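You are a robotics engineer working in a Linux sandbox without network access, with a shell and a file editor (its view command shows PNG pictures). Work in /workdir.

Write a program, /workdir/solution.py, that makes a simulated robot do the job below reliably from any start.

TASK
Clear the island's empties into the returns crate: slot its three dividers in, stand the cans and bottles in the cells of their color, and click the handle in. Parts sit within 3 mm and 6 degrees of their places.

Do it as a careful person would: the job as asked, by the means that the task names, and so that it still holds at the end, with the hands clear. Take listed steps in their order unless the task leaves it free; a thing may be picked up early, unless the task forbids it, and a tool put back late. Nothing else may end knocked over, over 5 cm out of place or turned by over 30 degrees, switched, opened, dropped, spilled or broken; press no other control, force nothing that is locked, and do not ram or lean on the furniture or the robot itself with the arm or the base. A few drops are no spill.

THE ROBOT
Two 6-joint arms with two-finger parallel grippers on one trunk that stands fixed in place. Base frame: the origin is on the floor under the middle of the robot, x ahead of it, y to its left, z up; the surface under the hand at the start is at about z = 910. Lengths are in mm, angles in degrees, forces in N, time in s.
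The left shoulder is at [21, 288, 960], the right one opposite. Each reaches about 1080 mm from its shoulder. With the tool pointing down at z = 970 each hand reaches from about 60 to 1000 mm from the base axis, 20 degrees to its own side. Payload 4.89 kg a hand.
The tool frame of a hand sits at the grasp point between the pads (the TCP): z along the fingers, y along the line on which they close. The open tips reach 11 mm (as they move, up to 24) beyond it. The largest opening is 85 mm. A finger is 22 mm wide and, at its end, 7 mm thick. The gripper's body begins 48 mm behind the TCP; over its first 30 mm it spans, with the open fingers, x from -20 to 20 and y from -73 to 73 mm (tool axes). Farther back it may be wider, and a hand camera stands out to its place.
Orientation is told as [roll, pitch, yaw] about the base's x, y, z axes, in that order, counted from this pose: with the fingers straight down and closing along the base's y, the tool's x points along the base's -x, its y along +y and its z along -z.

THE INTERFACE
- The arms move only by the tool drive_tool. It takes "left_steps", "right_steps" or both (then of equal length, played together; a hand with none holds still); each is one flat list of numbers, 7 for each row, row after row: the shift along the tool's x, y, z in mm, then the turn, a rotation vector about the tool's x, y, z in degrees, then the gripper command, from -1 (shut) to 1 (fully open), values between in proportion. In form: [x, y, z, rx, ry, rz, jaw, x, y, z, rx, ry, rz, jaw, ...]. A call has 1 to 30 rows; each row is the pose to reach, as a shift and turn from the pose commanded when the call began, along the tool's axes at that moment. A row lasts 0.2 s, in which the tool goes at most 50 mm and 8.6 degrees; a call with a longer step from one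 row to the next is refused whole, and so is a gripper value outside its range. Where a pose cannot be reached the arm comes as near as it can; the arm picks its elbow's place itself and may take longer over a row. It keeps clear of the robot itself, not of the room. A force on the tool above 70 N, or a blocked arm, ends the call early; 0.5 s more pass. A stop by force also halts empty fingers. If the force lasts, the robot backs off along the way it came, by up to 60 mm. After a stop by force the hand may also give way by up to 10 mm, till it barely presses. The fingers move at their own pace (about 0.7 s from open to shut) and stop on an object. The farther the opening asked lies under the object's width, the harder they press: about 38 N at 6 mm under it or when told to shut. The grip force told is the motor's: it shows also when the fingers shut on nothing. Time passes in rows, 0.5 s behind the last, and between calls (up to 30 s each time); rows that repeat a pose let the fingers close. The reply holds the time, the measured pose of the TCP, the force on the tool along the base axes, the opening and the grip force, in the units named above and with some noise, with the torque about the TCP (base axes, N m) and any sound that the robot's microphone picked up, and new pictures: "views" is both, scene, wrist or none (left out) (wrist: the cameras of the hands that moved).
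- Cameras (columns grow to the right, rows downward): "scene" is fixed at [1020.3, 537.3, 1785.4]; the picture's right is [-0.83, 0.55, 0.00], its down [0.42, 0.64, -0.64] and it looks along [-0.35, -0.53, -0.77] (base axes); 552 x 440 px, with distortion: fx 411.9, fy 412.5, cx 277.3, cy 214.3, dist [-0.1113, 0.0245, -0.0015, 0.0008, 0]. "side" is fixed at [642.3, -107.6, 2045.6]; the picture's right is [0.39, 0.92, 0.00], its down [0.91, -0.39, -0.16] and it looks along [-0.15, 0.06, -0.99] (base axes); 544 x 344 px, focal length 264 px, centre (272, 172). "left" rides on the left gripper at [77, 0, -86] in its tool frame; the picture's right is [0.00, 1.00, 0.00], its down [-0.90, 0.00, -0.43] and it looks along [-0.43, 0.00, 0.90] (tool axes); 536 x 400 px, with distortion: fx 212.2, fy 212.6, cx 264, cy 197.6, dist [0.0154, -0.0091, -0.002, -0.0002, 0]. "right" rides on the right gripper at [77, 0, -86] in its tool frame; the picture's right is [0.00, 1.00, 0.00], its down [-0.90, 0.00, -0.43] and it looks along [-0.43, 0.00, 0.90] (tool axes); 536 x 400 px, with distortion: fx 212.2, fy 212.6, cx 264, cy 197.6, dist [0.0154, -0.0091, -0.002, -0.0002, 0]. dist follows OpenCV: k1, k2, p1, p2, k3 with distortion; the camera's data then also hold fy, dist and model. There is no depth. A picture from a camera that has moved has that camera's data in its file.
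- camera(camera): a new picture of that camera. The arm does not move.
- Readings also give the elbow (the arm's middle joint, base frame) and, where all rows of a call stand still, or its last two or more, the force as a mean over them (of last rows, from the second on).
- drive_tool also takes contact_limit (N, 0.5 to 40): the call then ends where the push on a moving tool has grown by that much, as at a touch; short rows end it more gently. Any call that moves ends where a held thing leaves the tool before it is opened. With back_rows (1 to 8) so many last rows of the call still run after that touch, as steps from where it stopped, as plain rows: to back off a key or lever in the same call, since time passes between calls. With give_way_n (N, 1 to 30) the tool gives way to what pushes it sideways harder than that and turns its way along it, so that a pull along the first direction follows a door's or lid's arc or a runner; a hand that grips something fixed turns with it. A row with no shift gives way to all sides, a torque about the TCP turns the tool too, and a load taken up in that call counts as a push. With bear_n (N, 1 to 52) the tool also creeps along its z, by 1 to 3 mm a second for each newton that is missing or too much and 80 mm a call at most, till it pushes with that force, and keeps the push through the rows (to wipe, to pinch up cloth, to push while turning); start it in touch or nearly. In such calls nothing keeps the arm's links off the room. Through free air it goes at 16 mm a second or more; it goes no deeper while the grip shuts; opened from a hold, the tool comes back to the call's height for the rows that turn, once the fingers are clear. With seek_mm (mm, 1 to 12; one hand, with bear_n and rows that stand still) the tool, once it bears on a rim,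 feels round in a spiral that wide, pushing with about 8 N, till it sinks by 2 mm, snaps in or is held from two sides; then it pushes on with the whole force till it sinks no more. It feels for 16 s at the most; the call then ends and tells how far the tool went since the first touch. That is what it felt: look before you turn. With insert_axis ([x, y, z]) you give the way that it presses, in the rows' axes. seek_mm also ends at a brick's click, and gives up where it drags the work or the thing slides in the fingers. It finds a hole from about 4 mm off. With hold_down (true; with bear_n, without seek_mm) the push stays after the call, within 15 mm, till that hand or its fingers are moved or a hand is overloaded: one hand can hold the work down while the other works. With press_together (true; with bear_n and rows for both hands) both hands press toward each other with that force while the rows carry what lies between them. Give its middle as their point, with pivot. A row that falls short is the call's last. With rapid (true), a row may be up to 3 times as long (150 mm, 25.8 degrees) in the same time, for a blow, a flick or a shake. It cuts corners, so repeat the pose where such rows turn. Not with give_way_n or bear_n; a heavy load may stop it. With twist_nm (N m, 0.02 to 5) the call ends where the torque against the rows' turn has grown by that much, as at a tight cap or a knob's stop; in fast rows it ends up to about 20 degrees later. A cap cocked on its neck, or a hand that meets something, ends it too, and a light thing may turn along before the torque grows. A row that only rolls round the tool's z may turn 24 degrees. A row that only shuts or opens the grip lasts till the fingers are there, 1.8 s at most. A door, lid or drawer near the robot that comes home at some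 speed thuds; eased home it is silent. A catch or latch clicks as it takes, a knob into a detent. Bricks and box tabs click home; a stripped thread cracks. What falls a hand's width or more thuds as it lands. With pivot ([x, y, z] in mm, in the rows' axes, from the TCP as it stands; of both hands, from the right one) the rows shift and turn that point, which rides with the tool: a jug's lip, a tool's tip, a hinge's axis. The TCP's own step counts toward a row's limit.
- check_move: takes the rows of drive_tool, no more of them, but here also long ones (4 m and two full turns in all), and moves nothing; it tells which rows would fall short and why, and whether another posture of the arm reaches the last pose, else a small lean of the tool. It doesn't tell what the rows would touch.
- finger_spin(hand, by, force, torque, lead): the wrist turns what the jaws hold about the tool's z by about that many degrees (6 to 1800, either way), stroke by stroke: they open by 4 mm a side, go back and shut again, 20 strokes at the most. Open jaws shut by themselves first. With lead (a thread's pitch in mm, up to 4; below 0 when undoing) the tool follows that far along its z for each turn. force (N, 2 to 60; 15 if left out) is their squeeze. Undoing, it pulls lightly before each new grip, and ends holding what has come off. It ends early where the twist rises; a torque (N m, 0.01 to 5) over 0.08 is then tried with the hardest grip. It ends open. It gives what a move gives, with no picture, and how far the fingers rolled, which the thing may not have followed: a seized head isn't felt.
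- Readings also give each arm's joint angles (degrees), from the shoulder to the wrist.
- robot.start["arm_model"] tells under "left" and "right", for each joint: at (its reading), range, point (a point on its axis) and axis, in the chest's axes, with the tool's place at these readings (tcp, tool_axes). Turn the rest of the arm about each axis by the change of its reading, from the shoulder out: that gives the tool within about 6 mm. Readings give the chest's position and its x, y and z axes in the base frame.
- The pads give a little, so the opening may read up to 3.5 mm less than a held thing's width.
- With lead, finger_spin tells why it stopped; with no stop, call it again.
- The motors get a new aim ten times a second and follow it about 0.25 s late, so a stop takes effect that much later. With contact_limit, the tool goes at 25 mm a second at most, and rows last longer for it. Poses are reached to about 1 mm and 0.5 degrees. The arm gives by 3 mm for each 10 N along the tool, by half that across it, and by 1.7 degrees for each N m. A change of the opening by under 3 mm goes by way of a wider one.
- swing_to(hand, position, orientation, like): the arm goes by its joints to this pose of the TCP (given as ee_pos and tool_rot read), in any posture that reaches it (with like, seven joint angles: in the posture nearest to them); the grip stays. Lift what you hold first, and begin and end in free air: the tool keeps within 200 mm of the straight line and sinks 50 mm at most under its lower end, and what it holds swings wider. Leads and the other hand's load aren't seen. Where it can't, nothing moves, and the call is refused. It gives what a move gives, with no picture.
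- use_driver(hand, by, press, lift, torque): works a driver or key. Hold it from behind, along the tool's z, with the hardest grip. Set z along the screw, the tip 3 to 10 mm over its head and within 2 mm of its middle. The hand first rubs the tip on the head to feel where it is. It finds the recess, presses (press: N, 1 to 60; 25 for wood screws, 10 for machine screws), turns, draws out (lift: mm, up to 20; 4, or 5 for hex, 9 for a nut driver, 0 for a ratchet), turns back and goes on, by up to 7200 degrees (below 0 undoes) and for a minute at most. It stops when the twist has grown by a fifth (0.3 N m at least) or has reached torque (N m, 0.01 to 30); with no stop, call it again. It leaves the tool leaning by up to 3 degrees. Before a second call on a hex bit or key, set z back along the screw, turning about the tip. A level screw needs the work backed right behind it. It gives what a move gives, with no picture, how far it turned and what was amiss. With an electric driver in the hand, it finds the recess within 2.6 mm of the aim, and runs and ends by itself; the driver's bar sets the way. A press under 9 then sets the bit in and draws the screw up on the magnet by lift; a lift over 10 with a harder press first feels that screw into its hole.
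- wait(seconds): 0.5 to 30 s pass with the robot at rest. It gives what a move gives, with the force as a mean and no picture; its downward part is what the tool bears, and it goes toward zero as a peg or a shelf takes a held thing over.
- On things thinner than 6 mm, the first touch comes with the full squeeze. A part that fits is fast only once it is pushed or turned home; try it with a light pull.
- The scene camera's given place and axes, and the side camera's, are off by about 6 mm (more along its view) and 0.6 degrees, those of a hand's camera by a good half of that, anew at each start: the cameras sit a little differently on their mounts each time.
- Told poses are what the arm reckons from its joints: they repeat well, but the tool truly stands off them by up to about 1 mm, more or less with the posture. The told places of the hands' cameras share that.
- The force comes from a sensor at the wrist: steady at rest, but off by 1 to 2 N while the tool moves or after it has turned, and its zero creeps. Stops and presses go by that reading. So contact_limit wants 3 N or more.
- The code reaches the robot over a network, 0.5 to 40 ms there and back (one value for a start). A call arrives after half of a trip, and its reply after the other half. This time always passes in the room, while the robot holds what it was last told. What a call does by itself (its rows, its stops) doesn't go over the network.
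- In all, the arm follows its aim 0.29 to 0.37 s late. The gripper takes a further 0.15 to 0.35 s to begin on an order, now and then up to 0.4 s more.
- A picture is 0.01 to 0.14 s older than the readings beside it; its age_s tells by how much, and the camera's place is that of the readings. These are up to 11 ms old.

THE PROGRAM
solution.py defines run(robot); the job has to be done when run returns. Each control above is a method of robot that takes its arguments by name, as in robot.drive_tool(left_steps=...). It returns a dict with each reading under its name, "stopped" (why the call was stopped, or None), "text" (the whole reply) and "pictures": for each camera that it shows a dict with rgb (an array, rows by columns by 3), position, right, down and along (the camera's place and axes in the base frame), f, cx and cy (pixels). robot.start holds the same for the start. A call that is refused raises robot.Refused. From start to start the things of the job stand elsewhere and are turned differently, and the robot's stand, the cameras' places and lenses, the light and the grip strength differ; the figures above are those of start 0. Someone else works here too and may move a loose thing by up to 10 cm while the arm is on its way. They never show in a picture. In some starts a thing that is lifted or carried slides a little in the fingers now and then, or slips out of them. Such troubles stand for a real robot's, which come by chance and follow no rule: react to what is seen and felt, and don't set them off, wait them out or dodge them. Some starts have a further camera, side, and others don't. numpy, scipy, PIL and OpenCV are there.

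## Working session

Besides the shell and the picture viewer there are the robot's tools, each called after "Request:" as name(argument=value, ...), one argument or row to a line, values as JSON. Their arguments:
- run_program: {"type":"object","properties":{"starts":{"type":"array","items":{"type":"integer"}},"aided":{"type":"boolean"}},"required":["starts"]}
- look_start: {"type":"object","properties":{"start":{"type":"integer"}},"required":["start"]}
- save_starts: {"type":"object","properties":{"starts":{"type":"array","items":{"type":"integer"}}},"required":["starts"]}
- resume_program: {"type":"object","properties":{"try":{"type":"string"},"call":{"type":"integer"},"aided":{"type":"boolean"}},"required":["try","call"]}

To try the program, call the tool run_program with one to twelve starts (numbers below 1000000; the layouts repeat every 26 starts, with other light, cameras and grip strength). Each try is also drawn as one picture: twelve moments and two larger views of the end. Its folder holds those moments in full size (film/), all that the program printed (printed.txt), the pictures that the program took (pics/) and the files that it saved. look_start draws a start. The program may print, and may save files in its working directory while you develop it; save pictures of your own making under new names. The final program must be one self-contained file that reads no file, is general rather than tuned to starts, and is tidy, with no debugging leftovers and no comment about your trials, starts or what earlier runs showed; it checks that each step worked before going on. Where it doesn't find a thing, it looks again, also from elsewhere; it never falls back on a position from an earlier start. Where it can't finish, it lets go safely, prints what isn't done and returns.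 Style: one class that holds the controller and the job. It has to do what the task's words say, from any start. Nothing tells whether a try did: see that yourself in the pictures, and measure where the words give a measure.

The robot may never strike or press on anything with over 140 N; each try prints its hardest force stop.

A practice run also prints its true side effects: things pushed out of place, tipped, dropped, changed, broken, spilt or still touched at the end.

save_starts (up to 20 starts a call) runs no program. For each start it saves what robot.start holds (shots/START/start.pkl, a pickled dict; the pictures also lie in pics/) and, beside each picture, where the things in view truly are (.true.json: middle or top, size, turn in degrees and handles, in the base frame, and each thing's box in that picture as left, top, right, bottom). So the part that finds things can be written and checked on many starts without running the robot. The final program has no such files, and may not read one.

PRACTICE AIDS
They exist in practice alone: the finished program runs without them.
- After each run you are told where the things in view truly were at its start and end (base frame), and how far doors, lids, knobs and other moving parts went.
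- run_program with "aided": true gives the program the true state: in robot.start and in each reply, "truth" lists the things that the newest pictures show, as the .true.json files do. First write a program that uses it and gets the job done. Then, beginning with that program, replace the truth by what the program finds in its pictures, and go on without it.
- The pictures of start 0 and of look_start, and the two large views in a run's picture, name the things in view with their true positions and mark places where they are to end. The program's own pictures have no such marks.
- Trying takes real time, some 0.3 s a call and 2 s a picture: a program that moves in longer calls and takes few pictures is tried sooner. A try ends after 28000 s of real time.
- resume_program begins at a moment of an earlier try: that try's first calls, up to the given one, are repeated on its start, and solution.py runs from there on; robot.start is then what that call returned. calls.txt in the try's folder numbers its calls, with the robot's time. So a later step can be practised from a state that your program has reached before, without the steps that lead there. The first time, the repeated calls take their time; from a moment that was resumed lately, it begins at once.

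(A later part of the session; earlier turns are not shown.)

```bash
cd /workdir && cat src/e_job*
```

```text
# ---------------------------------------------------------------------------------- the job

STAGES = (("long",), ("short",), ("green", "red", "bottle"), ("handle",))
NAMES = {"long": "long divider", "short": "short divider", "green": "green can", "red": "red can",
         "bottle": "bottle", "handle": "handle", "crate": "crate"}
SURVEYS = (                              # the left tool's places and forward leans, for two rounds
    (((600, 170, 1320), 22), ((470, 320, 1370), 10)),
    (((450, 200, 1330), 16), ((660, 330, 1340), 16)))
MOST_TRIES = 24                          # looks and carries for the things of one kind
UNSEEN = (make_thing("island", pose((150, -1500, TABLE))),     # kept clear of till it is mapped
          make_thing("clutter", pose((900, 0, TABLE)), [box((0, 0, 0), (560, 900, POST + 8))]))


class CratePacker:
    """Controls the robot and does the job. A step that goes wrong raises RuntimeError."""

    def __init__(self, robot):
        self.robot, self.readings = robot, robot.start
        self.aim = {hand: self.tool(hand) for hand in HANDS}
        self.opening = dict.fromkeys(HANDS, OPEN)
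        self.cameras = {name: Record(name=name, mount=np.eye(4), white=None)
                        for name in robot.start["pictures"]}
        self.things, self.crate, self.hold = list(UNSEEN), None, None
        self.surveys, self.tries = cycle(SURVEYS), Counter()

    # ---- moving

    def tool(self, hand):
        frame = pose(self.readings[hand + "_ee_pos"])
        angles = self.readings[hand + "_tool_rot"]
        frame[:3, :3] = Rotation.from_euler("xyz", angles, degrees=True).as_matrix()
        return frame @ DOWN

    def gap(self, hand):
        return float(np.clip(self.readings[hand + "_finger_gap"], 0, OPEN))

    def drive(self, hand, poses, **options):
        """Drives the tool through the poses; tells why it stopped early, if it did."""
        while poses:
            poses = line(self.aim[hand], poses[0], 45, 8) + poses[1:]
            part, poses, rows = poses[:30], poses[30:], []
            for step in inverse(self.aim[hand]) @ np.array(part):
                rows += [*step[:3, 3], *turn_of(step), 2 * self.opening[hand] / OPEN - 1]
            steps = {hand + "_steps": [float(number) for number in rows]}
            self.readings = self.robot.drive_tool(**steps, **options)
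            self.aim[hand] = self.tool(hand) if self.readings["stopped"] else part[-1]
            if self.hold and self.hold.hand == hand:
                self.hold.thing.pose = self.tool(hand) @ self.hold.pose
            if self.readings["stopped"]:
                return self.readings["stopped"]
        return None

    def settle(self, hand, goal):
        """Brings the tool, which is at rest in free air, exactly to a pose close by."""
        self.aim[hand] = self.tool(hand)
        self.drive(hand, line(self.aim[hand], goal, 8, 3) + [goal] * 2)

    def feel_to(self, hand, goal, limit=7.0):
        """Goes straight toward the goal until a touch; tells how far from the goal it ended."""
        self.drive(hand, line(self.aim[hand], goal, 4, 2) + [goal], contact_limit=limit)
        return sum(apart(self.tool(hand), goal))

    def route(self, hand, goal):
        things, load, other = self.things, None, OTHER[hand]
        other_arm = robot_spheres(other, self.tool(other), self.gap(other))
        if self.hold:
            held, things = self.hold.thing, without(things, self.hold.thing)
            if self.hold.hand == hand:
                load = load_spheres(held.kind, self.hold.pose)
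            else:
                other_arm = np.concatenate([other_arm, load_spheres(held.kind, held.pose)])
        return find_route(hand, self.tool(hand), goal, self.gap(hand), things, load, other_arm)

    def move(self, hand, goal, route=None):
        """Takes the tool to the goal, clear of everything."""
        route = route or self.route(hand, goal)
        if not route:
            raise RuntimeError(f"the {hand} hand has no free way")
        stopped = self.drive(hand, route + [goal] * 2)
        if not stopped and sum(apart(self.tool(hand), goal)) > 8:
            stopped = self.drive(hand, [goal] * 5)
        if stopped or sum(apart(self.tool(hand), goal)) > 8:
            self.aim[hand] = self.tool(hand)
            raise RuntimeError(f"the {hand} hand didn't arrive: {stopped or 'it fell short'}")

    def go_to_first(self, choices):
        """Of choices (hand, tool pose, option), takes the first with a free way; gives its option."""
        for hand, goal, option in choices:
            self.park(OTHER[hand])
            route = self.route(hand, goal)
            if route:
                self.move(hand, goal, route)
                return option
        raise RuntimeError("no hand has a free way")

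    def park(self, hand):
        if sum(apart(self.tool(hand), PARK[hand])) > 10:
            self.move(hand, PARK[hand])

    def set_jaws(self, hand, opening):
        if opening != self.opening[hand]:
            self.opening[hand] = opening
            self.drive(hand, [self.aim[hand]])

    # ---- looking

    def snap(self, camera):
        if camera in HANDS:
            self.drive(camera, [self.aim[camera]], views="wrist")
            reply = self.readings
        else:
            reply = self.robot.camera(camera=camera)
        tools, gaps = ({hand: read(hand) for hand in HANDS} for read in (self.tool, self.gap))
        return make_view(self.cameras[camera], reply["pictures"][camera], tools, gaps)

    def look_at(self, thing, hands, distance, lean, taken=()):
        """A close picture of the thing, from another side than the views already taken."""
        options = [o for hand in hands for o in view_options(hand, thing, self.things, distance, lean)]
        for option in options:
            way, turn = apart(self.tool(option.hand), option.tool)
            option.cost += way / 300 + turn / 90
            for way, turn in (apart(view.tool @ pose(EYE), option.tool @ pose(EYE)) for view in taken):
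                option.cost += max(0, 200 - way) / 20 + max(0, 90 - turn) / 6
        hand = self.go_to_first((o.hand, o.tool, o) for o in cheapest(options)[:5]).hand
        self.set_jaws(hand, OPEN)
        return self.snap(hand)

    def look_round(self, thing, hands, distance, lean, count):
        """Close pictures of the thing from several sides."""
        taken = []
        for _ in range(count):
            taken.append(self.look_at(thing, hands, distance, lean, taken))
        return taken

    def overview(self, hands=HANDS):
        """Pictures of the whole island, from the fixed cameras and these hands."""
        for hand in HANDS:
            self.park(hand)
        views = [self.snap(camera) for camera in self.cameras if camera not in HANDS]
        survey = next(self.surveys)
        for hand in hands:
            self.set_jaws(hand, OPEN)
            views.append(self.snap(hand))
            for (x, y, z), lean in survey:
                goal = pose((x, y * SIDE[hand], z), (0, -lean, 0)) @ DOWN
                if route := self.route(hand, goal):
                    self.move(hand, goal, route)
                    views.append(self.snap(hand))
            self.park(hand)
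        return views

    def calibrate(self, hand, views):
        """Learns how the hand's camera sits, from the crate in these and new views; gives the new."""
        taken, things = self.look_round(self.crate, [hand], 330, 20, 4), without(self.things, *UNSEEN)
        search(self.crate, taken, things, PLAY["crate"])
        own = [view for view in views + taken if view.camera.name == hand]
        refine(self.crate, own, things, PLAY["crate"], [self.cameras[hand]], (8, 6, 4, 3, 2, 1.5))
        return taken

    def discover(self):
        """Finds the island and the crate, calibrates the cameras on it and finds the other things."""
        for _ in range(3):
            views = self.overview()
            for camera in self.cameras.values():
                camera.white = island_colour([view for view in views if view.camera is camera])
            known = [find_island(views)]
            for frame in likely_poses("crate", scan(views, known), 1):
                for view in best_views(make_thing("crate", frame), views):
                    known += confirm("crate", [frame], [view], known, 2 - len(known))
            if len(known) == 2:
                break
        else:
            raise RuntimeError("the crate isn't to be seen")
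        self.crate = known[1]
        self.things = [*known, find_clutter(views, known), UNSEEN[1]]
        for hand in HANDS:
            views += self.calibrate(hand, views)
        for view in views:
            if view.tool is None:
                align(view, self.crate, known)
        self.things = known
        self.take_stock(views, ("block", *DIVIDERS, *CANS), ("bottle", "handle"))
        if any(map(self.missing, ROUND + SLIM)):
            self.look_again()

    def of_kind(self, *kinds):
        return [thing for kind in kinds for thing in self.things if thing.kind == kind]

    def missing(self, kind):
        return (1 if kind == "block" else len(seats(kind))) - len(self.of_kind(kind))

    def take_stock(self, views, *rounds):
        """Finds the missing things of each round's kinds, if upright, and maps what else is about."""
        self.things = without(self.things, *self.of_kind("clutter"))
        for kinds in rounds:
            found = scan(views, self.things)
            for kind in filter(self.missing, kinds):
                frames = upright_poses(kind, found, self.things, self.missing(kind) + 3)
                self.things += confirm(kind, frames, views, self.things, self.missing(kind))
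        self.things.append(find_clutter(views, self.things))

    def hunt(self, kind, views):
        """Finds a lost thing however it lies, by close looks where the views hint at it; gives these."""
        known, taken = without(self.things, *self.of_kind("clutter")), []
        for guess in fallen_guesses(kind, views, known):
            guess.views = self.look_round(guess, HANDS, 250, 30, 3)
            taken += guess.views
            if fit_fallen(guess, guess.views, known) > SURE:
                self.things.append(guess)
                break
        return taken

    def look_again(self, stuck=()):
        """Surveys the island anew, and more closely round the things of the kinds that are stuck."""
        views = self.overview()
        self.locate_crate(views)
        for thing in self.waiting(("block", *SLIM, *ROUND)):
            shown, thing.views = best_views(thing, views), []
            lost = thing.fallen or track(thing, shown, self.things, PLAY[thing.kind]) < SURE
            if lost and thing.kind != "block":
                self.things = without(self.things, thing)
        self.take_stock(views, ("block", *CANS), ("bottle",))
        close = [view for kind in SLIM + ROUND if self.missing(kind) for view in self.hunt(kind, views)]
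        for thing in self.waiting(stuck):
            close += self.look_round(thing, HANDS, 330, 40, 3)
        if close:
            self.take_stock(views + close)

    def locate_crate(self, views):
        """Measures the crate, and seeks it nearby if it isn't where it was."""
        if not self.check_crate(best_views(self.crate, views)):
            frames = [shifted(self.crate.pose, (x, y, 0))
                      for x, y in product(range(-100, 101, 25), repeat=2)]
            crates = confirm("crate", frames, views, [], 1)
            if not crates:
                raise RuntimeError("the crate isn't to be seen")
            self.move_crate(crates[0].pose)

    def move_crate(self, frame):
        """Notes a new pose of the crate and of what is seated in it."""
        self.crate.pose = frame
        for thing in self.things:
            if thing.seat is not None:
                thing.pose = frame @ seats(thing.kind)[thing.seat]

    def check_crate(self, views):
        """Measures the crate; tells whether the views show it."""
        before = self.crate.pose
        seen = track(self.crate, views, self.things, (10, 10, 0, 0, 0, 3)) > 0.75 * SURE
        self.move_crate(self.crate.pose if seen else before)
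        return seen

    def measure(self, thing, view):
        """Measures the thing in this and the camera's earlier views; tells whether it is there."""
        before, views = thing.pose, [v for v in thing.views if v.camera is view.camera] + [view]
        search(thing, views, self.things, FALLEN_PLAY if thing.fallen else PLAY[thing.kind])
        seen = edge_scores(thing, [view], self.things, thing.pose[None])[0] > SURE
        thing.pose, thing.views = (thing.pose, views) if seen else (before, [])
        return seen

    def inspect(self, thing, hand):
        if not self.measure(thing, self.look_at(thing, [hand], 250, 25)):
            raise RuntimeError(f"the {NAMES[thing.kind]} isn't where it was")

    # ---- handling

    def holds(self, hand, kind, width):
        if kind in CANS:
            return self.readings[hand + "_finger_force"] > 2
        return abs(self.gap(hand) - width) < 1.2 + width / 25

    def close_on(self, hand, kind, width):
        """Shuts the jaws on a thing, on a can gently as it dents; tells whether they hold it."""
        for opening in (width + 3, width - 0.2, width - 3.3) if kind in CANS else (0.0,):
            self.set_jaws(hand, opening)
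        return self.holds(hand, kind, width)

    def withdraw(self, hand, opening, back=APPROACH):
        """Opens the jaws so far and draws the hand back."""
        self.set_jaws(hand, min(opening, OPEN))
        self.drive(hand, line(self.aim[hand], self.aim[hand] @ back, 10))

    def release(self):
        hold, self.hold = self.hold, None
        self.withdraw(hold.hand, hold.grip.width + 12)

    def seize(self, hand, thing, grip, target):
        """Feels the hand from just behind the target to it, and grips the thing there."""
        self.settle(hand, target @ APPROACH)
        if self.feel_to(hand, target) > 3 or not self.close_on(hand, thing.kind, grip.width):
            self.withdraw(hand, grip.opening, inverse(self.aim[hand]) @ target @ APPROACH)
            raise RuntimeError(f"the fingers missed the {NAMES[thing.kind]}")
        self.hold = Record(hand=hand, thing=thing, grip=grip, pose=inverse(grip.pose),
                           home=self.aim[hand] @ inverse(grip.pose))
        thing.views = []

    def take(self, plan):
        """Grips the plan's thing where it is, after a last look at it."""
        hand, thing, grasp = plan.hand, plan.thing, plan.pick.turn @ plan.grip.pose
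        self.park(OTHER[hand])
        self.set_jaws(hand, plan.grip.opening)
        self.move(hand, thing.pose @ grasp @ APPROACH)
        if not self.measure(thing, self.snap(hand)):
            raise RuntimeError(f"the {NAMES[thing.kind]} isn't where it was")
        self.seize(hand, thing, plan.grip, thing.pose @ grasp)

    def still_holds(self):
        return self.holds(self.hold.hand, self.hold.thing.kind, self.hold.grip.width)

    def check_hold(self):
        if not self.still_holds():
            raise RuntimeError(f"the {NAMES[self.hold.thing.kind]} has slipped out")

    def gauge(self):
        """Shows the held thing to the other hand's camera, to learn how it has slid in the fingers."""
        hand, thing, views = self.hold.hand, self.hold.thing, []
        self.check_hold()
        shown, lookouts = showing(hand, self.hold.pose)
        self.go_to_first([(hand, shown, None)])
        self.set_jaws(OTHER[hand], OPEN)
        for goal in lookouts:
            self.move(OTHER[hand], goal)
            views.append(self.snap(OTHER[hand]))
        slid = make_thing(thing.kind, thing.pose)
        if search(slid, views, [], self.hold.grip.play) > 0.75 * SURE:
            thing.pose, self.hold.pose = slid.pose, inverse(self.tool(hand)) @ slid.pose

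    def hand_over(self, onward):
        """Passes the held thing to the other hand, which takes it with one of the onward grips."""
        self.gauge()
        hold, taker = self.hold, OTHER[self.hold.hand]
        meeting = plan_meeting(hold.hand, hold.pose, onward, without(self.things, hold.thing))
        if not meeting:
            raise RuntimeError(f"the {NAMES[hold.thing.kind]} can't be passed on")
        self.go_to_first([(hold.hand, meeting.tool, None)])
        target = hold.thing.pose @ meeting.turn @ meeting.grip.pose
        self.set_jaws(taker, meeting.grip.opening)
        self.move(taker, target @ FAR_BACK)
        self.seize(taker, hold.thing, meeting.grip, target)
        self.withdraw(hold.hand, hold.grip.opening, FAR_BACK)

    def line_up(self, goal):
        """Brings the held thing over its goal, by sight; gives the thing's poses on the way in."""
        hand, thing, surveyed = self.hold.hand, self.hold.thing, False
        ways = SET_DOWN if goal.seat is None else entries(thing.kind)
        grip = Record(pose=inverse(self.hold.pose), width=self.hold.grip.width)
        for _ in range(4):
            options = place_options(hand, thing.kind, grip, goal, ways, without(self.things, thing))
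            for option in options:
                option.cost += min(sum(apart(self.tool(hand), option.tools[0])) / 4, 8)
            place = self.go_to_first((hand, o.tools[0], o) for o in cheapest(options)[:4])
            self.check_hold()
            if goal.seat is not None:
                if not self.check_crate([self.snap(hand)]) and not surveyed:
                    self.locate_crate(self.overview([OTHER[hand]]))
                    surveyed = True
                goal.pose = self.crate.pose @ seats(thing.kind)[goal.seat]
            way = goal.pose @ place.way
            if sum(apart(self.tool(hand), way[0] @ grip.pose)) < 8:
                return way
        raise RuntimeError(f"the {NAMES[thing.kind]} doesn't come into line")

    def put(self, goal):
        """Brings the held thing to its goal, feels it in and lets go."""
        hand, thing = self.hold.hand, self.hold.thing
        clicks = thing.kind == "handle" and goal.seat is not None
        for sidestep in sidesteps(thing.kind):
            tools = list(self.line_up(goal) @ sidestep @ inverse(self.hold.pose))
            self.settle(hand, tools[0])
            passed = list(takewhile(lambda tool: self.feel_to(hand, tool) < 12, tools[1:]))
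            if len(passed) == len(tools) - 1 and (not clicks or self.click_in(hand)):
                self.release()
                return
            self.drive(hand, chain([self.aim[hand]] + tools[:-1][len(passed)::-1], 8))
            self.gauge()
        raise RuntimeError(f"the {NAMES[thing.kind]} doesn't go in")

    def click_in(self, hand):
        """Presses the handle into its forks; tells whether it then holds against a light pull."""
        self.drive(hand, line(self.aim[hand], shifted(self.aim[hand], -7 * UP), 1.0), contact_limit=16)
        seated, forces = self.tool(hand), []
        for rise in (0.5, 2.5, 0.5):
            self.drive(hand, [shifted(seated, rise * UP)] * 3)
            forces.append(self.readings[hand + "_ft_force"][2])
        return forces[1] < min(forces[0] - 2.5, -2)

    def check_seated(self, thing, hand, seat):
        """Looks whether the thing sits in its seat, in doubt twice, and if so counts it as done."""
        play, creep = ((8, 8, 0, 0, 0, 0), 2) if thing.kind in ROUND else ((0, 14, 16, 0, 6, 6), 0)
        views = []
        for allowed in (2.3, 2.6 + 0.4 * thing.seatings):
            in_view = thing.kind in ROUND and not views
            views.append(self.snap(hand) if in_view else self.look_at(thing, [hand], 250, 35, views))
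            self.check_crate(views)
            thing.pose = home = self.crate.pose @ seats(thing.kind)[seat]
            seen = track(thing, views, self.things, play, creep) > 0.75 * SURE
            if seen and misplacement(thing, home) < allowed:
                thing.seat = seat
                return
        thing.seatings, thing.fallen = thing.seatings + 1, thing.kind in SLIM
        if not seen:
            raise RuntimeError(f"the {NAMES[thing.kind]} doesn't show in its seat")

    def carry(self, plan):
        """Takes the plan's thing to its goal."""
        self.take(plan)
        self.drive(plan.hand, line(self.aim[plan.hand], shifted(self.aim[plan.hand], plan.pick.lift), 8))
        self.check_hold()
        if plan.onward:
            self.hand_over(plan.onward)
        hand = self.hold.hand
        self.put(plan.goal)
        plan.thing.pose, plan.thing.fallen = plan.goal.pose, False
        if plan.goal.seat is not None:
            self.check_seated(plan.thing, hand, plan.goal.seat)

    def draw(self, drag):
        """Takes the crate by a wall and draws it along its lane."""
        self.take(drag)
        self.hold.pose = inverse(drag.pick.turn @ drag.grip.pose)
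        self.drive(drag.hand, chain([self.aim[drag.hand]] + drag.way, 8))
        self.hold = None
        self.withdraw(drag.hand, drag.grip.opening)
        self.inspect(self.crate, drag.hand)

    def let_go(self):
        """Sets down what a hand still holds: where it came from, or else on a free spot."""
        hold = self.hold
        if hold and self.still_holds():
            frames = [hold.home] + [spot.pose @ turn for spot in free_spots(hold.thing, self.things)
                                    for turn in turns_of(hold.thing.kind)]
            goal = self.go_to_first((hold.hand, shifted(tool, LIFT * UP), tool)
                                    for tool in frames @ inverse(hold.pose))
            self.settle(hold.hand, self.aim[hold.hand])
            self.feel_to(hold.hand, goal)
            self.release()
        elif hold:  # it has fallen, and is somewhere below
            hold.thing.pose[2, 3], hold.thing.fallen = TABLE + FOOT[hold.thing.kind], True
            self.hold = None
            self.set_jaws(hold.hand, hold.grip.opening)

    def recover(self, stuck=()):
        """Empties the hands and takes stock anew, with a second go if that meets trouble too."""
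        try:
            self.let_go()
            self.look_again(stuck)
        except RuntimeError as trouble:
            print(f"Looking once more: {trouble}.")
            self.let_go()
            self.look_again()

    def attempt(self, plan):
        """Carries out the plan, or first has a close look at its thing; recovers from trouble."""
        self.tries[plan.thing.kind] += 1
        if self.tries[plan.thing.kind] > MOST_TRIES:
            raise RuntimeError(f"too many tries with the {NAMES[plan.thing.kind]} have failed")
        try:
            if plan.thing is self.crate:
                self.draw(plan)
            elif any(view.camera.name == plan.hand for view in plan.thing.views):
                self.carry(plan)
            else:
                self.inspect(plan.thing, plan.hand)
        except RuntimeError as trouble:
            print(f"Looking again: {trouble}.")
            self.recover()

    # ---- the steps in their order

    def waiting(self, kinds):
        return [thing for thing in self.of_kind(*kinds) if thing.seat is None]

    def undone(self, kinds):
        return [NAMES[kind] for kind in kinds if self.missing(kind) or self.waiting([kind])]

    def bring_crate_near(self):
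        """Draws the crate over the island if it stands too far off to be packed."""
        while drag := plan_drag(self.crate, self.things):
            while hindering := [thing for thing in self.waiting(LOOSE) if hinders(thing, drag)]:
                plan = plan_clearing(drag, hindering, self.things)
                if not plan:
                    return
                self.attempt(plan)
            self.attempt(drag)

    def next_plan(self, waiting):
        """The next carry: straight to a seat, else by way of a free spot, else clearing the way.

        Of two seats the more awkward one is served first, while there is room for a slanted hand.
        """
        for thing in waiting:
            for goal in open_goals(thing.kind, self.crate.pose, self.things):
                plan = misplacement(thing, goal.pose) < 30 and plan_carry(thing, goal, self.things)
                if plan:
                    return plan
        stuck = []
        for kind in dict.fromkeys(t.kind for t in waiting):
            alike = [t for t in waiting if t.kind == kind]
            choices = [(cheapest(plan_carry(thing, goal, self.things) for thing in alike), goal)
                       for goal in open_goals(kind, self.crate.pose, self.things)]
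            plans, goal = max(choices, key=lambda c: c[0][0].cost if c[0] else np.inf)
            if kind in LOOSE and not (plans and plans[0].cost < 36):
                plans = cheapest(plans + [plan_detour(t, t, goal, self.things) for t in alike])
            if kind in SLIM and not plans:
                plans = cheapest(plan_handover(t, goal, self.things) for t in alike)
            if plans:
                return plans[0]
            stuck += [(thing, goal) for thing in alike]
        for (thing, goal), other in product(stuck, self.waiting(LOOSE)):
            if other is not thing and plan_carry(thing, goal, without(self.things, other)):
                plan = plan_detour(other, thing, goal, self.things)
                if plan:
                    return plan
        return None

    def complete(self, kinds):
        """Seats all things of these kinds."""
        for _ in range(3):
            while plan := self.next_plan(self.waiting(kinds)):
                self.attempt(plan)
            if not self.undone(kinds):
                return
            self.recover(("crate", *kinds))
            self.bring_crate_near()
        raise RuntimeError(f"a {self.undone(kinds)[0]} isn't to be found or to be reached")

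    def work(self):
        self.discover()
        self.bring_crate_near()
        for kinds in STAGES:
            self.complete(kinds)

    def run(self):
        """Does the job, takes the hands clear and tells what is left undone."""
        for step in (self.work, self.let_go, *(partial(self.park, hand) for hand in HANDS)):
            try:
                step()
            except (RuntimeError, self.robot.Refused) as trouble:
                print(f"Stopped: {trouble}.")
        undone = self.undone(sum(STAGES, ()))
        print(f"Not done: {', '.join(undone)}." if undone else "The crate is packed.")


def run(robot):
    CratePacker(robot).run()
```

```bash
cd /workdir && cat src/b_plan.py
```

```text
# ------------------------------------------------------------------------- grips and seats

HALF_BACK, APPROACH, FAR_BACK = (pose((0, 0, -back)) for back in (25, 50, 120))
LIFT = 34.0
MEETING = np.array([460.0, 0.0, 1290.0])  # where one hand shows or passes a thing to the other
EYE = np.array([77.0, 0.0, -86.0])       # the hand's camera in the tool frame
SIGHT = unit(np.array([-0.11, 0.0, 1.0]))  # the middle of its view past the fingers
SET_DOWN = [[pose((0, 0, 35)), np.eye(4)]]


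def cheapest(options):
    return sorted((o for o in options if o and np.isfinite(o.cost)), key=lambda o: o.cost)


def best_of(options):
    return next(iter(cheapest(options)), None)


def grip_at(point, back, tilt, width, opening, cost=0.0, cant=0, roll=0):
    """A way to hold a thing: the tool tilts about the jaws' line, `back` behind a point on it.

    A grip that also cants sideways reaches farther, but only serves to move the thing nearer.
    One that rolls a quarter turn round the thing's length takes it where it lies on its side.
    """
    tool = pose(turn=(roll, 0, 0)) @ pose(point, (0, -tilt, 0)) @ pose((0, 0, back)) @ DOWN
    play = (6, 4, 0, 20, 0, 10) if roll else (12, 0, 24, 0, 14, 0)  # how the thing can slide in it
    return Record(pose=tool, width=width, opening=opening, cant=cant, play=play,
                  cost=cost + (tilt / 20) ** 2 + max(tilt, 0) / 15)


def grips(kind):
    """The ways to hold a thing of this kind, the best first."""
    if kind in DIVIDERS:
        places = (0, -20, 20, -62, 62) if kind == "long" else (-30, 30, -42, 42, -52, 52)
        found = [grip_at((x, 0, 17.5), 8, tilt, 5, 24, abs(x) / 8 + 10 * (abs(x) > 50))
                 for x in places for tilt in range(-40, 31, 10)]
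    elif kind == "handle":
        found = [grip_at((x, 0, abs(tilt) / 5.5 - 2.5), 20, tilt, 12, 34, abs(x) / 5)
                 for x in (0, -40, 40) for tilt in range(-50, 41, 10)]
        found += [grip_at((x, 0, abs(tilt) / 5.5 - 2.5), 20 + abs(cant) / 3.5, tilt, 12, 26,
                          8 + abs(x) / 30 + cant ** 2 / 6, cant) for x in (0, -105, 105)
                  for tilt in range(-40, 41, 20) for cant in (-12, -7, -2, 2, 7, 12)]
    elif kind == "crate":
        found = [grip_at((x, y, 38), 10, tilt, 8, 44, abs(x) / 20)
                 for x in (0, -79, 79) for y in (-80.5, 80.5) for tilt in range(-60, 61, 15)]
    elif kind == "bottle":
        found = [grip_at((0, 0, 98), 8, tilt, 30, 60) for tilt in range(-75, 76, 15)]
    else:
        found = [grip_at((0, 0, 37), 0, tilt, 65, OPEN) for tilt in range(-75, 76, 15)]
    return cheapest(found)


def side_grips(kind):
    """The ways to take a slim thing that lies on its side, by its upper and lower edge."""
    width, back = (15, 17.5) if kind == "handle" else (62, 16)
    places = (-20, 20, -45, 45, 0) if kind == "short" else (-65, 65, 0, -95, 95)
    return cheapest(grip_at((x, 0, abs(tilt) / 5.5), back - abs(cant) * width / 115, tilt, width,
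                            width + 12, number + abs(cant) / 2, cant, roll)
                    for number, x in enumerate(places) for tilt in range(-30, 31, 15)
                    for cant in (0, -8, 8) for roll in (-90, 90))


def turns_of(kind):
    """The turns about its own z that leave a thing's shape as it is."""
    return np.array([yawed(a) for a in range(0, 360, 15 if kind in ROUND else 180)])


def seats(kind):
    """Where things of this kind belong, in the crate's frame."""
    if kind in ROUND:
        return [pose((COLUMN[kind], s * PITCH / 2, FLOOR + FOOT[kind])) for s in (-1, 1)]
    if kind == "short":
        return [yawed(90, (s * PITCH / 2, 0, FLOOR + FOOT[kind])) for s in (-1, 1)]
    return [pose((0, 0, FLOOR + FOOT[kind] if kind == "long" else POST - 11))]


def open_goals(kind, frame, things):
    """The seats for this kind that are still empty, in a crate that stands at this pose."""
    filled = [thing.seat for thing in things if thing.kind == kind]
    return [Record(pose=frame @ seat, seat=number)
            for number, seat in enumerate(seats(kind)) if number not in filled]


def entries(kind):
    """Ways into the seat, each as poses of the thing relative to it.

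    A slim thing only just fits lengthwise. So one end goes in first and nudges the crate, and then
    the other swings in: between the posts, past the rim or, for the handle, outside its post.
    """
    def swung(end, shift, turn):
        pivot = np.array([HALF_LENGTH[kind] * end, 0, -21 * (kind == "short")])
        return pose(pivot + shift, turn) @ pose(-pivot)

    if kind in ROUND:
        return [[pose((0, 0, 80)), np.eye(4)]]
    if kind == "long":
        steps = ((-10, 47, 60, 24), (-3.5, 12, 60, 11), (1.5, 12, 60, 10), (3.5, 11, 60, 6.5),
                 (2.7, 0, 60, 0), (2.7, 0, 0, 0))
        return [[swung(1, (x, y * s, z), (0, 0, angle * s)) for x, y, z, angle in steps] for s in (-1, 1)]
    if kind == "short":
        steps = ((-3.5, 75, 10), (-3.5, 39, 10), (3, 38, 10), (3, 36, 0), (2, 0, 0))
    else:
        steps = ((4.5, 36, 6), (4.5, 14, 6), (-2.5, 14, 6), (-3.5, 13, 0), (-2, 0, 0))
    return [[swung(s, (x * s, 0, z), (0, angle * s, 0)) for x, z, angle in steps] for s in (-1, 1)]


def sidesteps(kind):
    """Small offsets from the goal, to try one after the other while the thing catches on an edge."""
    offsets = list(product((-4, 4), (-4, 4) if kind in ROUND else (0,)))
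    return [pose((x, y, 0)) for x, y in [(0, 0)] * 3 + offsets]


def misplacement(thing, frame):
    """How far the thing, or the worse of its ends, is from sitting at this pose."""
    reach = HALF_LENGTH.get(thing.kind, 0)
    ends = apply(inverse(frame) @ thing.pose, [(-reach, 0, 0), (reach, 0, 0)])
    return norm(np.abs(ends) - (reach, 0, 0)).max()


def load_spheres(kind, in_hand):
    """Spheres all over a held thing, in the tool frame, with room for it to slide down."""
    points = apply(in_hand, SKIN[kind] - 7 * UP * (SKIN[kind][:, 2:] < 0))
    return np.c_[points, np.full(len(points), 7.0)]


def way_costs(hand, ways, gap, things, other_arm=None):
    """A cost for each way, a row of tool poses: the tighter the higher, infinite if it can't be."""
    ways = np.array(ways)
    slack = arm_posture(hand, ways.reshape(-1, 4, 4))[0].reshape(len(ways), -1)
    able = (slack.min(1) >= 0) & (ways[:, :, 2, 2].max(1) < -0.2)
    costs = np.full(len(ways), np.inf)
    if able.any():
        room = margins(hand, ways[able].reshape(-1, 4, 4), gap, things, None, other_arm)
        costs[able] = tightness(room.reshape(able.sum(), ways.shape[1], -1).min(1))
    return costs


def lift_of(thing, things):
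    """The rise that frees the thing: a higher one out of the crate."""
    places = [apply(inverse(t.pose), thing.pose[:3, 3]) for t in things if t.kind == "crate"]
    return LIFT * UP * (1 + any(abs(x) < 124 and abs(y) < 85 and z > FLOOR for x, y, z in places))


def pick_options(hand, thing, grip, things):
    """Ways to take the thing with this grip, the cheapest first."""
    turns, lift = turns_of(thing.kind) @ pose(turn=(grip.cant, 0, 0)), lift_of(thing, things)
    ways = [[tool @ APPROACH, tool @ HALF_BACK, tool, shifted(tool, lift)]
            for tool in thing.pose @ turns @ grip.pose]
    costs = way_costs(hand, ways, grip.opening, without(things, thing))
    return cheapest(Record(cost=c, turn=t, tools=w, lift=lift) for c, t, w in zip(costs, turns, ways))


def place_options(hand, kind, grip, goal, ways, things):
    """Ways to bring a thing to the goal with this grip, the cheapest first."""
    options, turns = [], turns_of(kind)
    for way in ways:
        tools = goal.pose @ np.array(chain(way, 27.0)) @ turns[:, None] @ grip.pose
        tools = np.concatenate([tools, tools[:, -1:] @ [HALF_BACK, APPROACH]], 1)
        costs = way_costs(hand, tools, grip.width + 12, things)
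        options += [Record(cost=c, way=way @ t, tools=w) for c, t, w in zip(costs, turns, tools)]
    return cheapest(options)


def plan_carry(thing, goal, things):
    """The best way for one hand to carry the thing to the goal, or None."""
    plans, others = [], without(things, thing)
    ways = SET_DOWN if goal.seat is None else entries(thing.kind)
    for grip, hand in product(grips(thing.kind), HANDS):
        if len(plans) > 1 and grip.cost > min(plan.cost for plan in plans):
            break
        if grip.cant and goal.seat is not None:
            continue
        picks = pick_options(hand, thing, grip, things)
        places = picks and place_options(hand, thing.kind, grip, goal, ways, others)
        plans += [Record(cost=grip.cost + pick.cost + place.cost, hand=hand, thing=thing, grip=grip,
                         pick=pick, place=place, goal=goal, onward=None)
                  for pick in picks[:1] for place in places[:1]]
    for plan in cheapest(plans)[:4]:
        hand, grip, load = plan.hand, plan.grip, load_spheres(thing.kind, inverse(plan.grip.pose))
        if (find_route(hand, plan.pick.tools[0], PARK[hand], grip.opening, things) and
                find_route(hand, plan.pick.tools[-1], plan.place.tools[0], grip.width, others, load)):
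            return plan
    return None


def onward_grips(hand, thing, goal, things):
    """The grips with which this hand can seat the thing, each with the cost of that."""
    found, others = [grip for grip in grips(thing.kind) if not grip.cant], without(things, thing)
    for grip in found:
        place = best_of(place_options(hand, thing.kind, grip, goal, entries(thing.kind), others))
        grip.cost += place.cost if place else np.inf
    return cheapest(found)


def plan_meeting(giver, in_hand, onward, things):
    """Where a hand best holds out a thing for the other to take with one of the grips, or None."""
    meetings, taker = [], OTHER[giver]
    for heading, lean in product(range(0, 360, 15), ((-45, 0), (45, 0), (0, -25), (0, 0), (0, 25))):
        frame = yawed(heading, MEETING) @ pose(turn=(*lean, 0))
        tool = frame @ inverse(in_hand)
        cost = way_costs(giver, [[tool, tool @ FAR_BACK]], OPEN, things)[0]
        if np.isfinite(cost) and SIDE[taker] * tool[1, 2] > 0.4:
            choices = [(grip, turn, frame @ turn @ grip.pose) for grip in onward
                       for turn in (np.eye(4), yawed(180))]
            costs = way_costs(taker, [[target @ FAR_BACK] for *_, target in choices], OPEN, things,
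                              robot_spheres(giver, tool, OPEN))
            costs += way_costs(taker, [[target] for *_, target in choices], OPEN, things)
            for (grip, turn, target), more in zip(choices, costs):
                own, other = robot_spheres(giver, tool, OPEN), robot_spheres(taker, target, grip.opening)
                room = (cdist(own[:, :3], other[:, :3]) - own[:, 3:] - other[:, 3]).min(keepdims=True)
                meetings.append(Record(cost=cost + more + grip.cost + 4 * tightness(room - 8)[0],
                                       tool=tool, grip=grip, turn=turn))
    return best_of(meetings)


def plan_handover(thing, goal, things):
    """The best way for one hand to take a slim thing and pass it on to be seated, or None."""
    plans = []
    for hand in HANDS:
        onward = onward_grips(OTHER[hand], thing, goal, things)
        plans += [Record(cost=grip.cost + pick.cost + onward[0].cost, hand=hand, thing=thing,
                         grip=grip, pick=pick, goal=goal, onward=onward)
                  for grip in grips(thing.kind) + side_grips(thing.kind) if onward
                  for pick in pick_options(hand, thing, grip, things)]
    plans = cheapest(plans)[:10]
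    for plan in plans:
        meeting = plan_meeting(plan.hand, inverse(plan.grip.pose), plan.onward, things)
        plan.cost += meeting.cost / 2 if meeting else np.inf
    return best_of(plans)


def free_spots(thing, things):
    """Goals on the open island for the thing, the handiest first."""
    island = next(t for t in things if t.kind == "island")
    headings = [0] if thing.kind in ROUND else range(0, 180, 30)
    frames = np.array([yawed(a, (x, y, TABLE + FOOT[thing.kind])) for a in headings
                       for x in range(330, 931, 30) for y in range(-600, 601, 30)])
    outline = np.array([apply(frame, SKIN[thing.kind][::5]) for frame in frames])
    inland = solid_distance(island.solids[0], apply(inverse(island.pose), outline - 450 * UP))
    room = clearances(outline, 0.0, without(things, thing, island), 90.0).min(1)
    reach = np.min([norm(frames[:, :3, 3] - SHOULDER[hand]) for hand in HANDS], 0)
    cost = np.maximum(reach - 720, 0) / 3 + norm(frames[:, :3, 3] - thing.pose[:3, 3]) / 15 - room
    spots = []
    for k in np.argsort(cost):
        if room[k] > 25 and inland[k].max() < -50 and len(spots) < 14 and all(
                sum(apart(frames[k], spot.pose)) > 85 for spot in spots + [thing]):
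            spots.append(Record(pose=frames[k], seat=None))
    return spots


def plan_detour(moved, thing, goal, things):
    """The best way to set `moved` down so that the thing can then go to the goal, or None."""
    home, plans = moved.pose, []
    for spot in free_spots(moved, things):
        plan = plan_carry(moved, spot, things)
        moved.pose = spot.pose
        onward = plan and plan_carry(thing, goal, things)
        moved.pose = home
        if onward:
            plan.cost = max(plan.cost, onward.cost) + 10
            plans.append(plan)
        if len(plans) == 2:
            break
    return best_of(plans)


def packing_cost(frame, things):
    """The cost of serving the most awkward seat, with the crate standing so.

    A divider can't be set down on the way, so the hand that seats it also has to reach it.
    """
    fixed = [t for t in things if t.kind in ("island", "clutter")] + [make_thing("crate", frame)]
    worst = 0.0
    for kind in (*DIVIDERS, *LOOSE):
        waiting = [t for t in things if t.kind == kind and t.seat is None]
        for goal, thing in zip(open_goals(kind, frame, things), waiting):
            best = np.inf
            for grip, hand in product(grips(kind), HANDS):
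                if max(worst, grip.cost) < best and not grip.cant:
                    picks = [Record(cost=0)] if kind in LOOSE else pick_options(hand, thing, grip, fixed)
                    places = picks and place_options(hand, kind, grip, goal, entries(kind), fixed)
                    best = min([best] + [grip.cost + picks[0].cost + place.cost for place in places])
            worst = max(worst, best)
    return worst


def in_lane(thing, lane):
    """Whether the thing is in the way of a crate that goes through these poses."""
    swept = np.array([apply(frame, SKIN["crate"][::3]) for frame in lane])
    return thing.kind != "island" and thing.seat is None and clearances(swept, 0.0, [thing]).min() < 28


def hinders(thing, drag):
    """Whether the thing is in the way of the crate or of the arm that draws it."""
    room = margins(drag.hand, drag.pick.tools + drag.way, drag.grip.opening, [thing])
    return in_lane(thing, drag.lane) or room[:, -3:].min() < 12


def drag_options(crate, lane, things):
    """Ways to hold the crate by a wall and draw it, with what is seated in it, along the lane."""
    cargo = [crate] + [t for t in things if t.seat is not None]
    before, things = things + [make_thing("crate", crate.pose)], without(things, *cargo)
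    after = things + [make_thing(t.kind, lane[-1] @ inverse(crate.pose) @ t.pose) for t in cargo]
    for grip, hand in product(grips("crate"), HANDS):
        for pick in pick_options(hand, crate, grip, before):
            way = [frame @ pick.turn @ grip.pose for frame in lane]
            cost = way_costs(hand, [way], grip.opening, things)[0] + grip.cost + pick.cost
            cost += way_costs(hand, [[way[-1], way[-1] @ APPROACH]], grip.opening, after)[0]
            yield Record(cost=cost, hand=hand, thing=crate, grip=grip, pick=pick, lane=lane, way=way)


def plan_drag(crate, things):
    """The best way to draw the crate to where all seats are in reach; None if there is no need."""
    present = packing_cost(crate.pose, things)
    if present < 32:
        return None
    loose = [t for t in things if t.kind in LOOSE and t.seat is None]
    fixed, lanes = without(things, crate, *loose), []
    for x, y, angle in product(range(-360, 1, 30), range(-160, 161, 40), range(-40, 41, 20)):
        frames = line(crate.pose, shifted(crate.pose, (x, y, 0)) @ yawed(angle), 40, 10)
        if not any(in_lane(t, frames) for t in fixed):
            reach = np.mean([norm(frames[-1][:3, 3] - SHOULDER[hand]) for hand in HANDS])
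            cost = 5 * sum(in_lane(t, frames) for t in loose) + abs(reach - 780) / 5
            lanes.append(Record(frames=frames, cost=cost))
    plans = cheapest(best_of(drag_options(crate, lane.frames, fixed)) for lane in cheapest(lanes)[:30])
    for plan in plans:
        plan.packing = packing_cost(plan.lane[-1], things)
        plan.cost += 2 * plan.packing + 5 * sum(hinders(t, plan) for t in loose)
    return best_of(plan for plan in plans if plan.packing < present - 8)


def plan_clearing(drag, hindering, things):
    """The best way to set one of the hindering things down clear of the drag, or None."""
    reserved, plans = things + [make_thing("crate", frame) for frame in drag.lane], []
    for thing in hindering:
        spots = [spot for spot in free_spots(thing, reserved)
                 if not hinders(make_thing(thing.kind, spot.pose), drag)]
        plans += [plan_carry(thing, spot, things) for spot in spots[:4]]
    return best_of(plans)


def sighting(centre, side, slant, yaw, distance):
    """The tool pose from which the hand's camera looks at a place, from this side and so aslant."""
    return (yawed(side, centre) @ pose(turn=(0, slant, 0)) @ yawed(yaw) @ DOWN
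            @ pose(-EYE - distance * SIGHT))


def showing(hand, in_hand):
    """The tool pose in which a hand shows a thing, and those from which the other looks at it."""
    tool = pose(turn=(-20 * SIDE[hand], 0, 0)) @ DOWN
    return (shifted(tool, MEETING - (tool @ in_hand)[:3, 3]),
            [sighting(MEETING, -side * SIDE[hand], 35, 90 * SIDE[hand], 320) for side in (92, 135)])


def view_options(hand, thing, things, distance, lean):
    """Tool poses from which the hand's camera sees the thing, about so far off and so aslant."""
    slants = [(0, 0)] + list(product((15, 30, 45, 60), range(0, 360, 30)))
    choices = list(product(slants, range(0, 360, 30), (0, 60, 140, 260)))
    centre, others = thing.pose[:3, 3], without(things, thing)
    poses = np.array([sighting(centre, side, slant, yaw, distance + more)
                      for (slant, side), yaw, more in choices])
    costs = np.array([abs(slant - lean) / 6 + more / 20 for (slant, _), _, more in choices])
    able = arm_posture(hand, poses)[0].min(1) > 15
    poses, costs = poses[able], costs[able]
    if not able.any():
        return []
    costs += tightness(margins(hand, poses, OPEN, things) - 15) / 2
    if thing.kind in SLIM:  # its ends and its height show only from the side
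        sights = np.abs(unit((inverse(thing.pose) @ poses @ [*EYE, 1])[:, :3]))
        costs += 12 * sights[:, 0] + 20 * np.maximum(0.45 - sights[:, 1], 0)
    points, options = apply(thing.pose, SKIN[thing.kind][::3]), []
    for k in np.argsort(costs)[:200]:
        x, y, z = (apply(inverse(poses[k]), points) - EYE).T
        missed = hidden(apply(poses[k], EYE), points + UP, others)
        missed |= (x > 0.3 * z) | (x < -0.65 * z) | (np.abs(y) > z)
        options.append(Record(cost=costs[k] + 14 * missed.mean(), hand=hand, tool=poses[k]))
    return cheapest(options)
```

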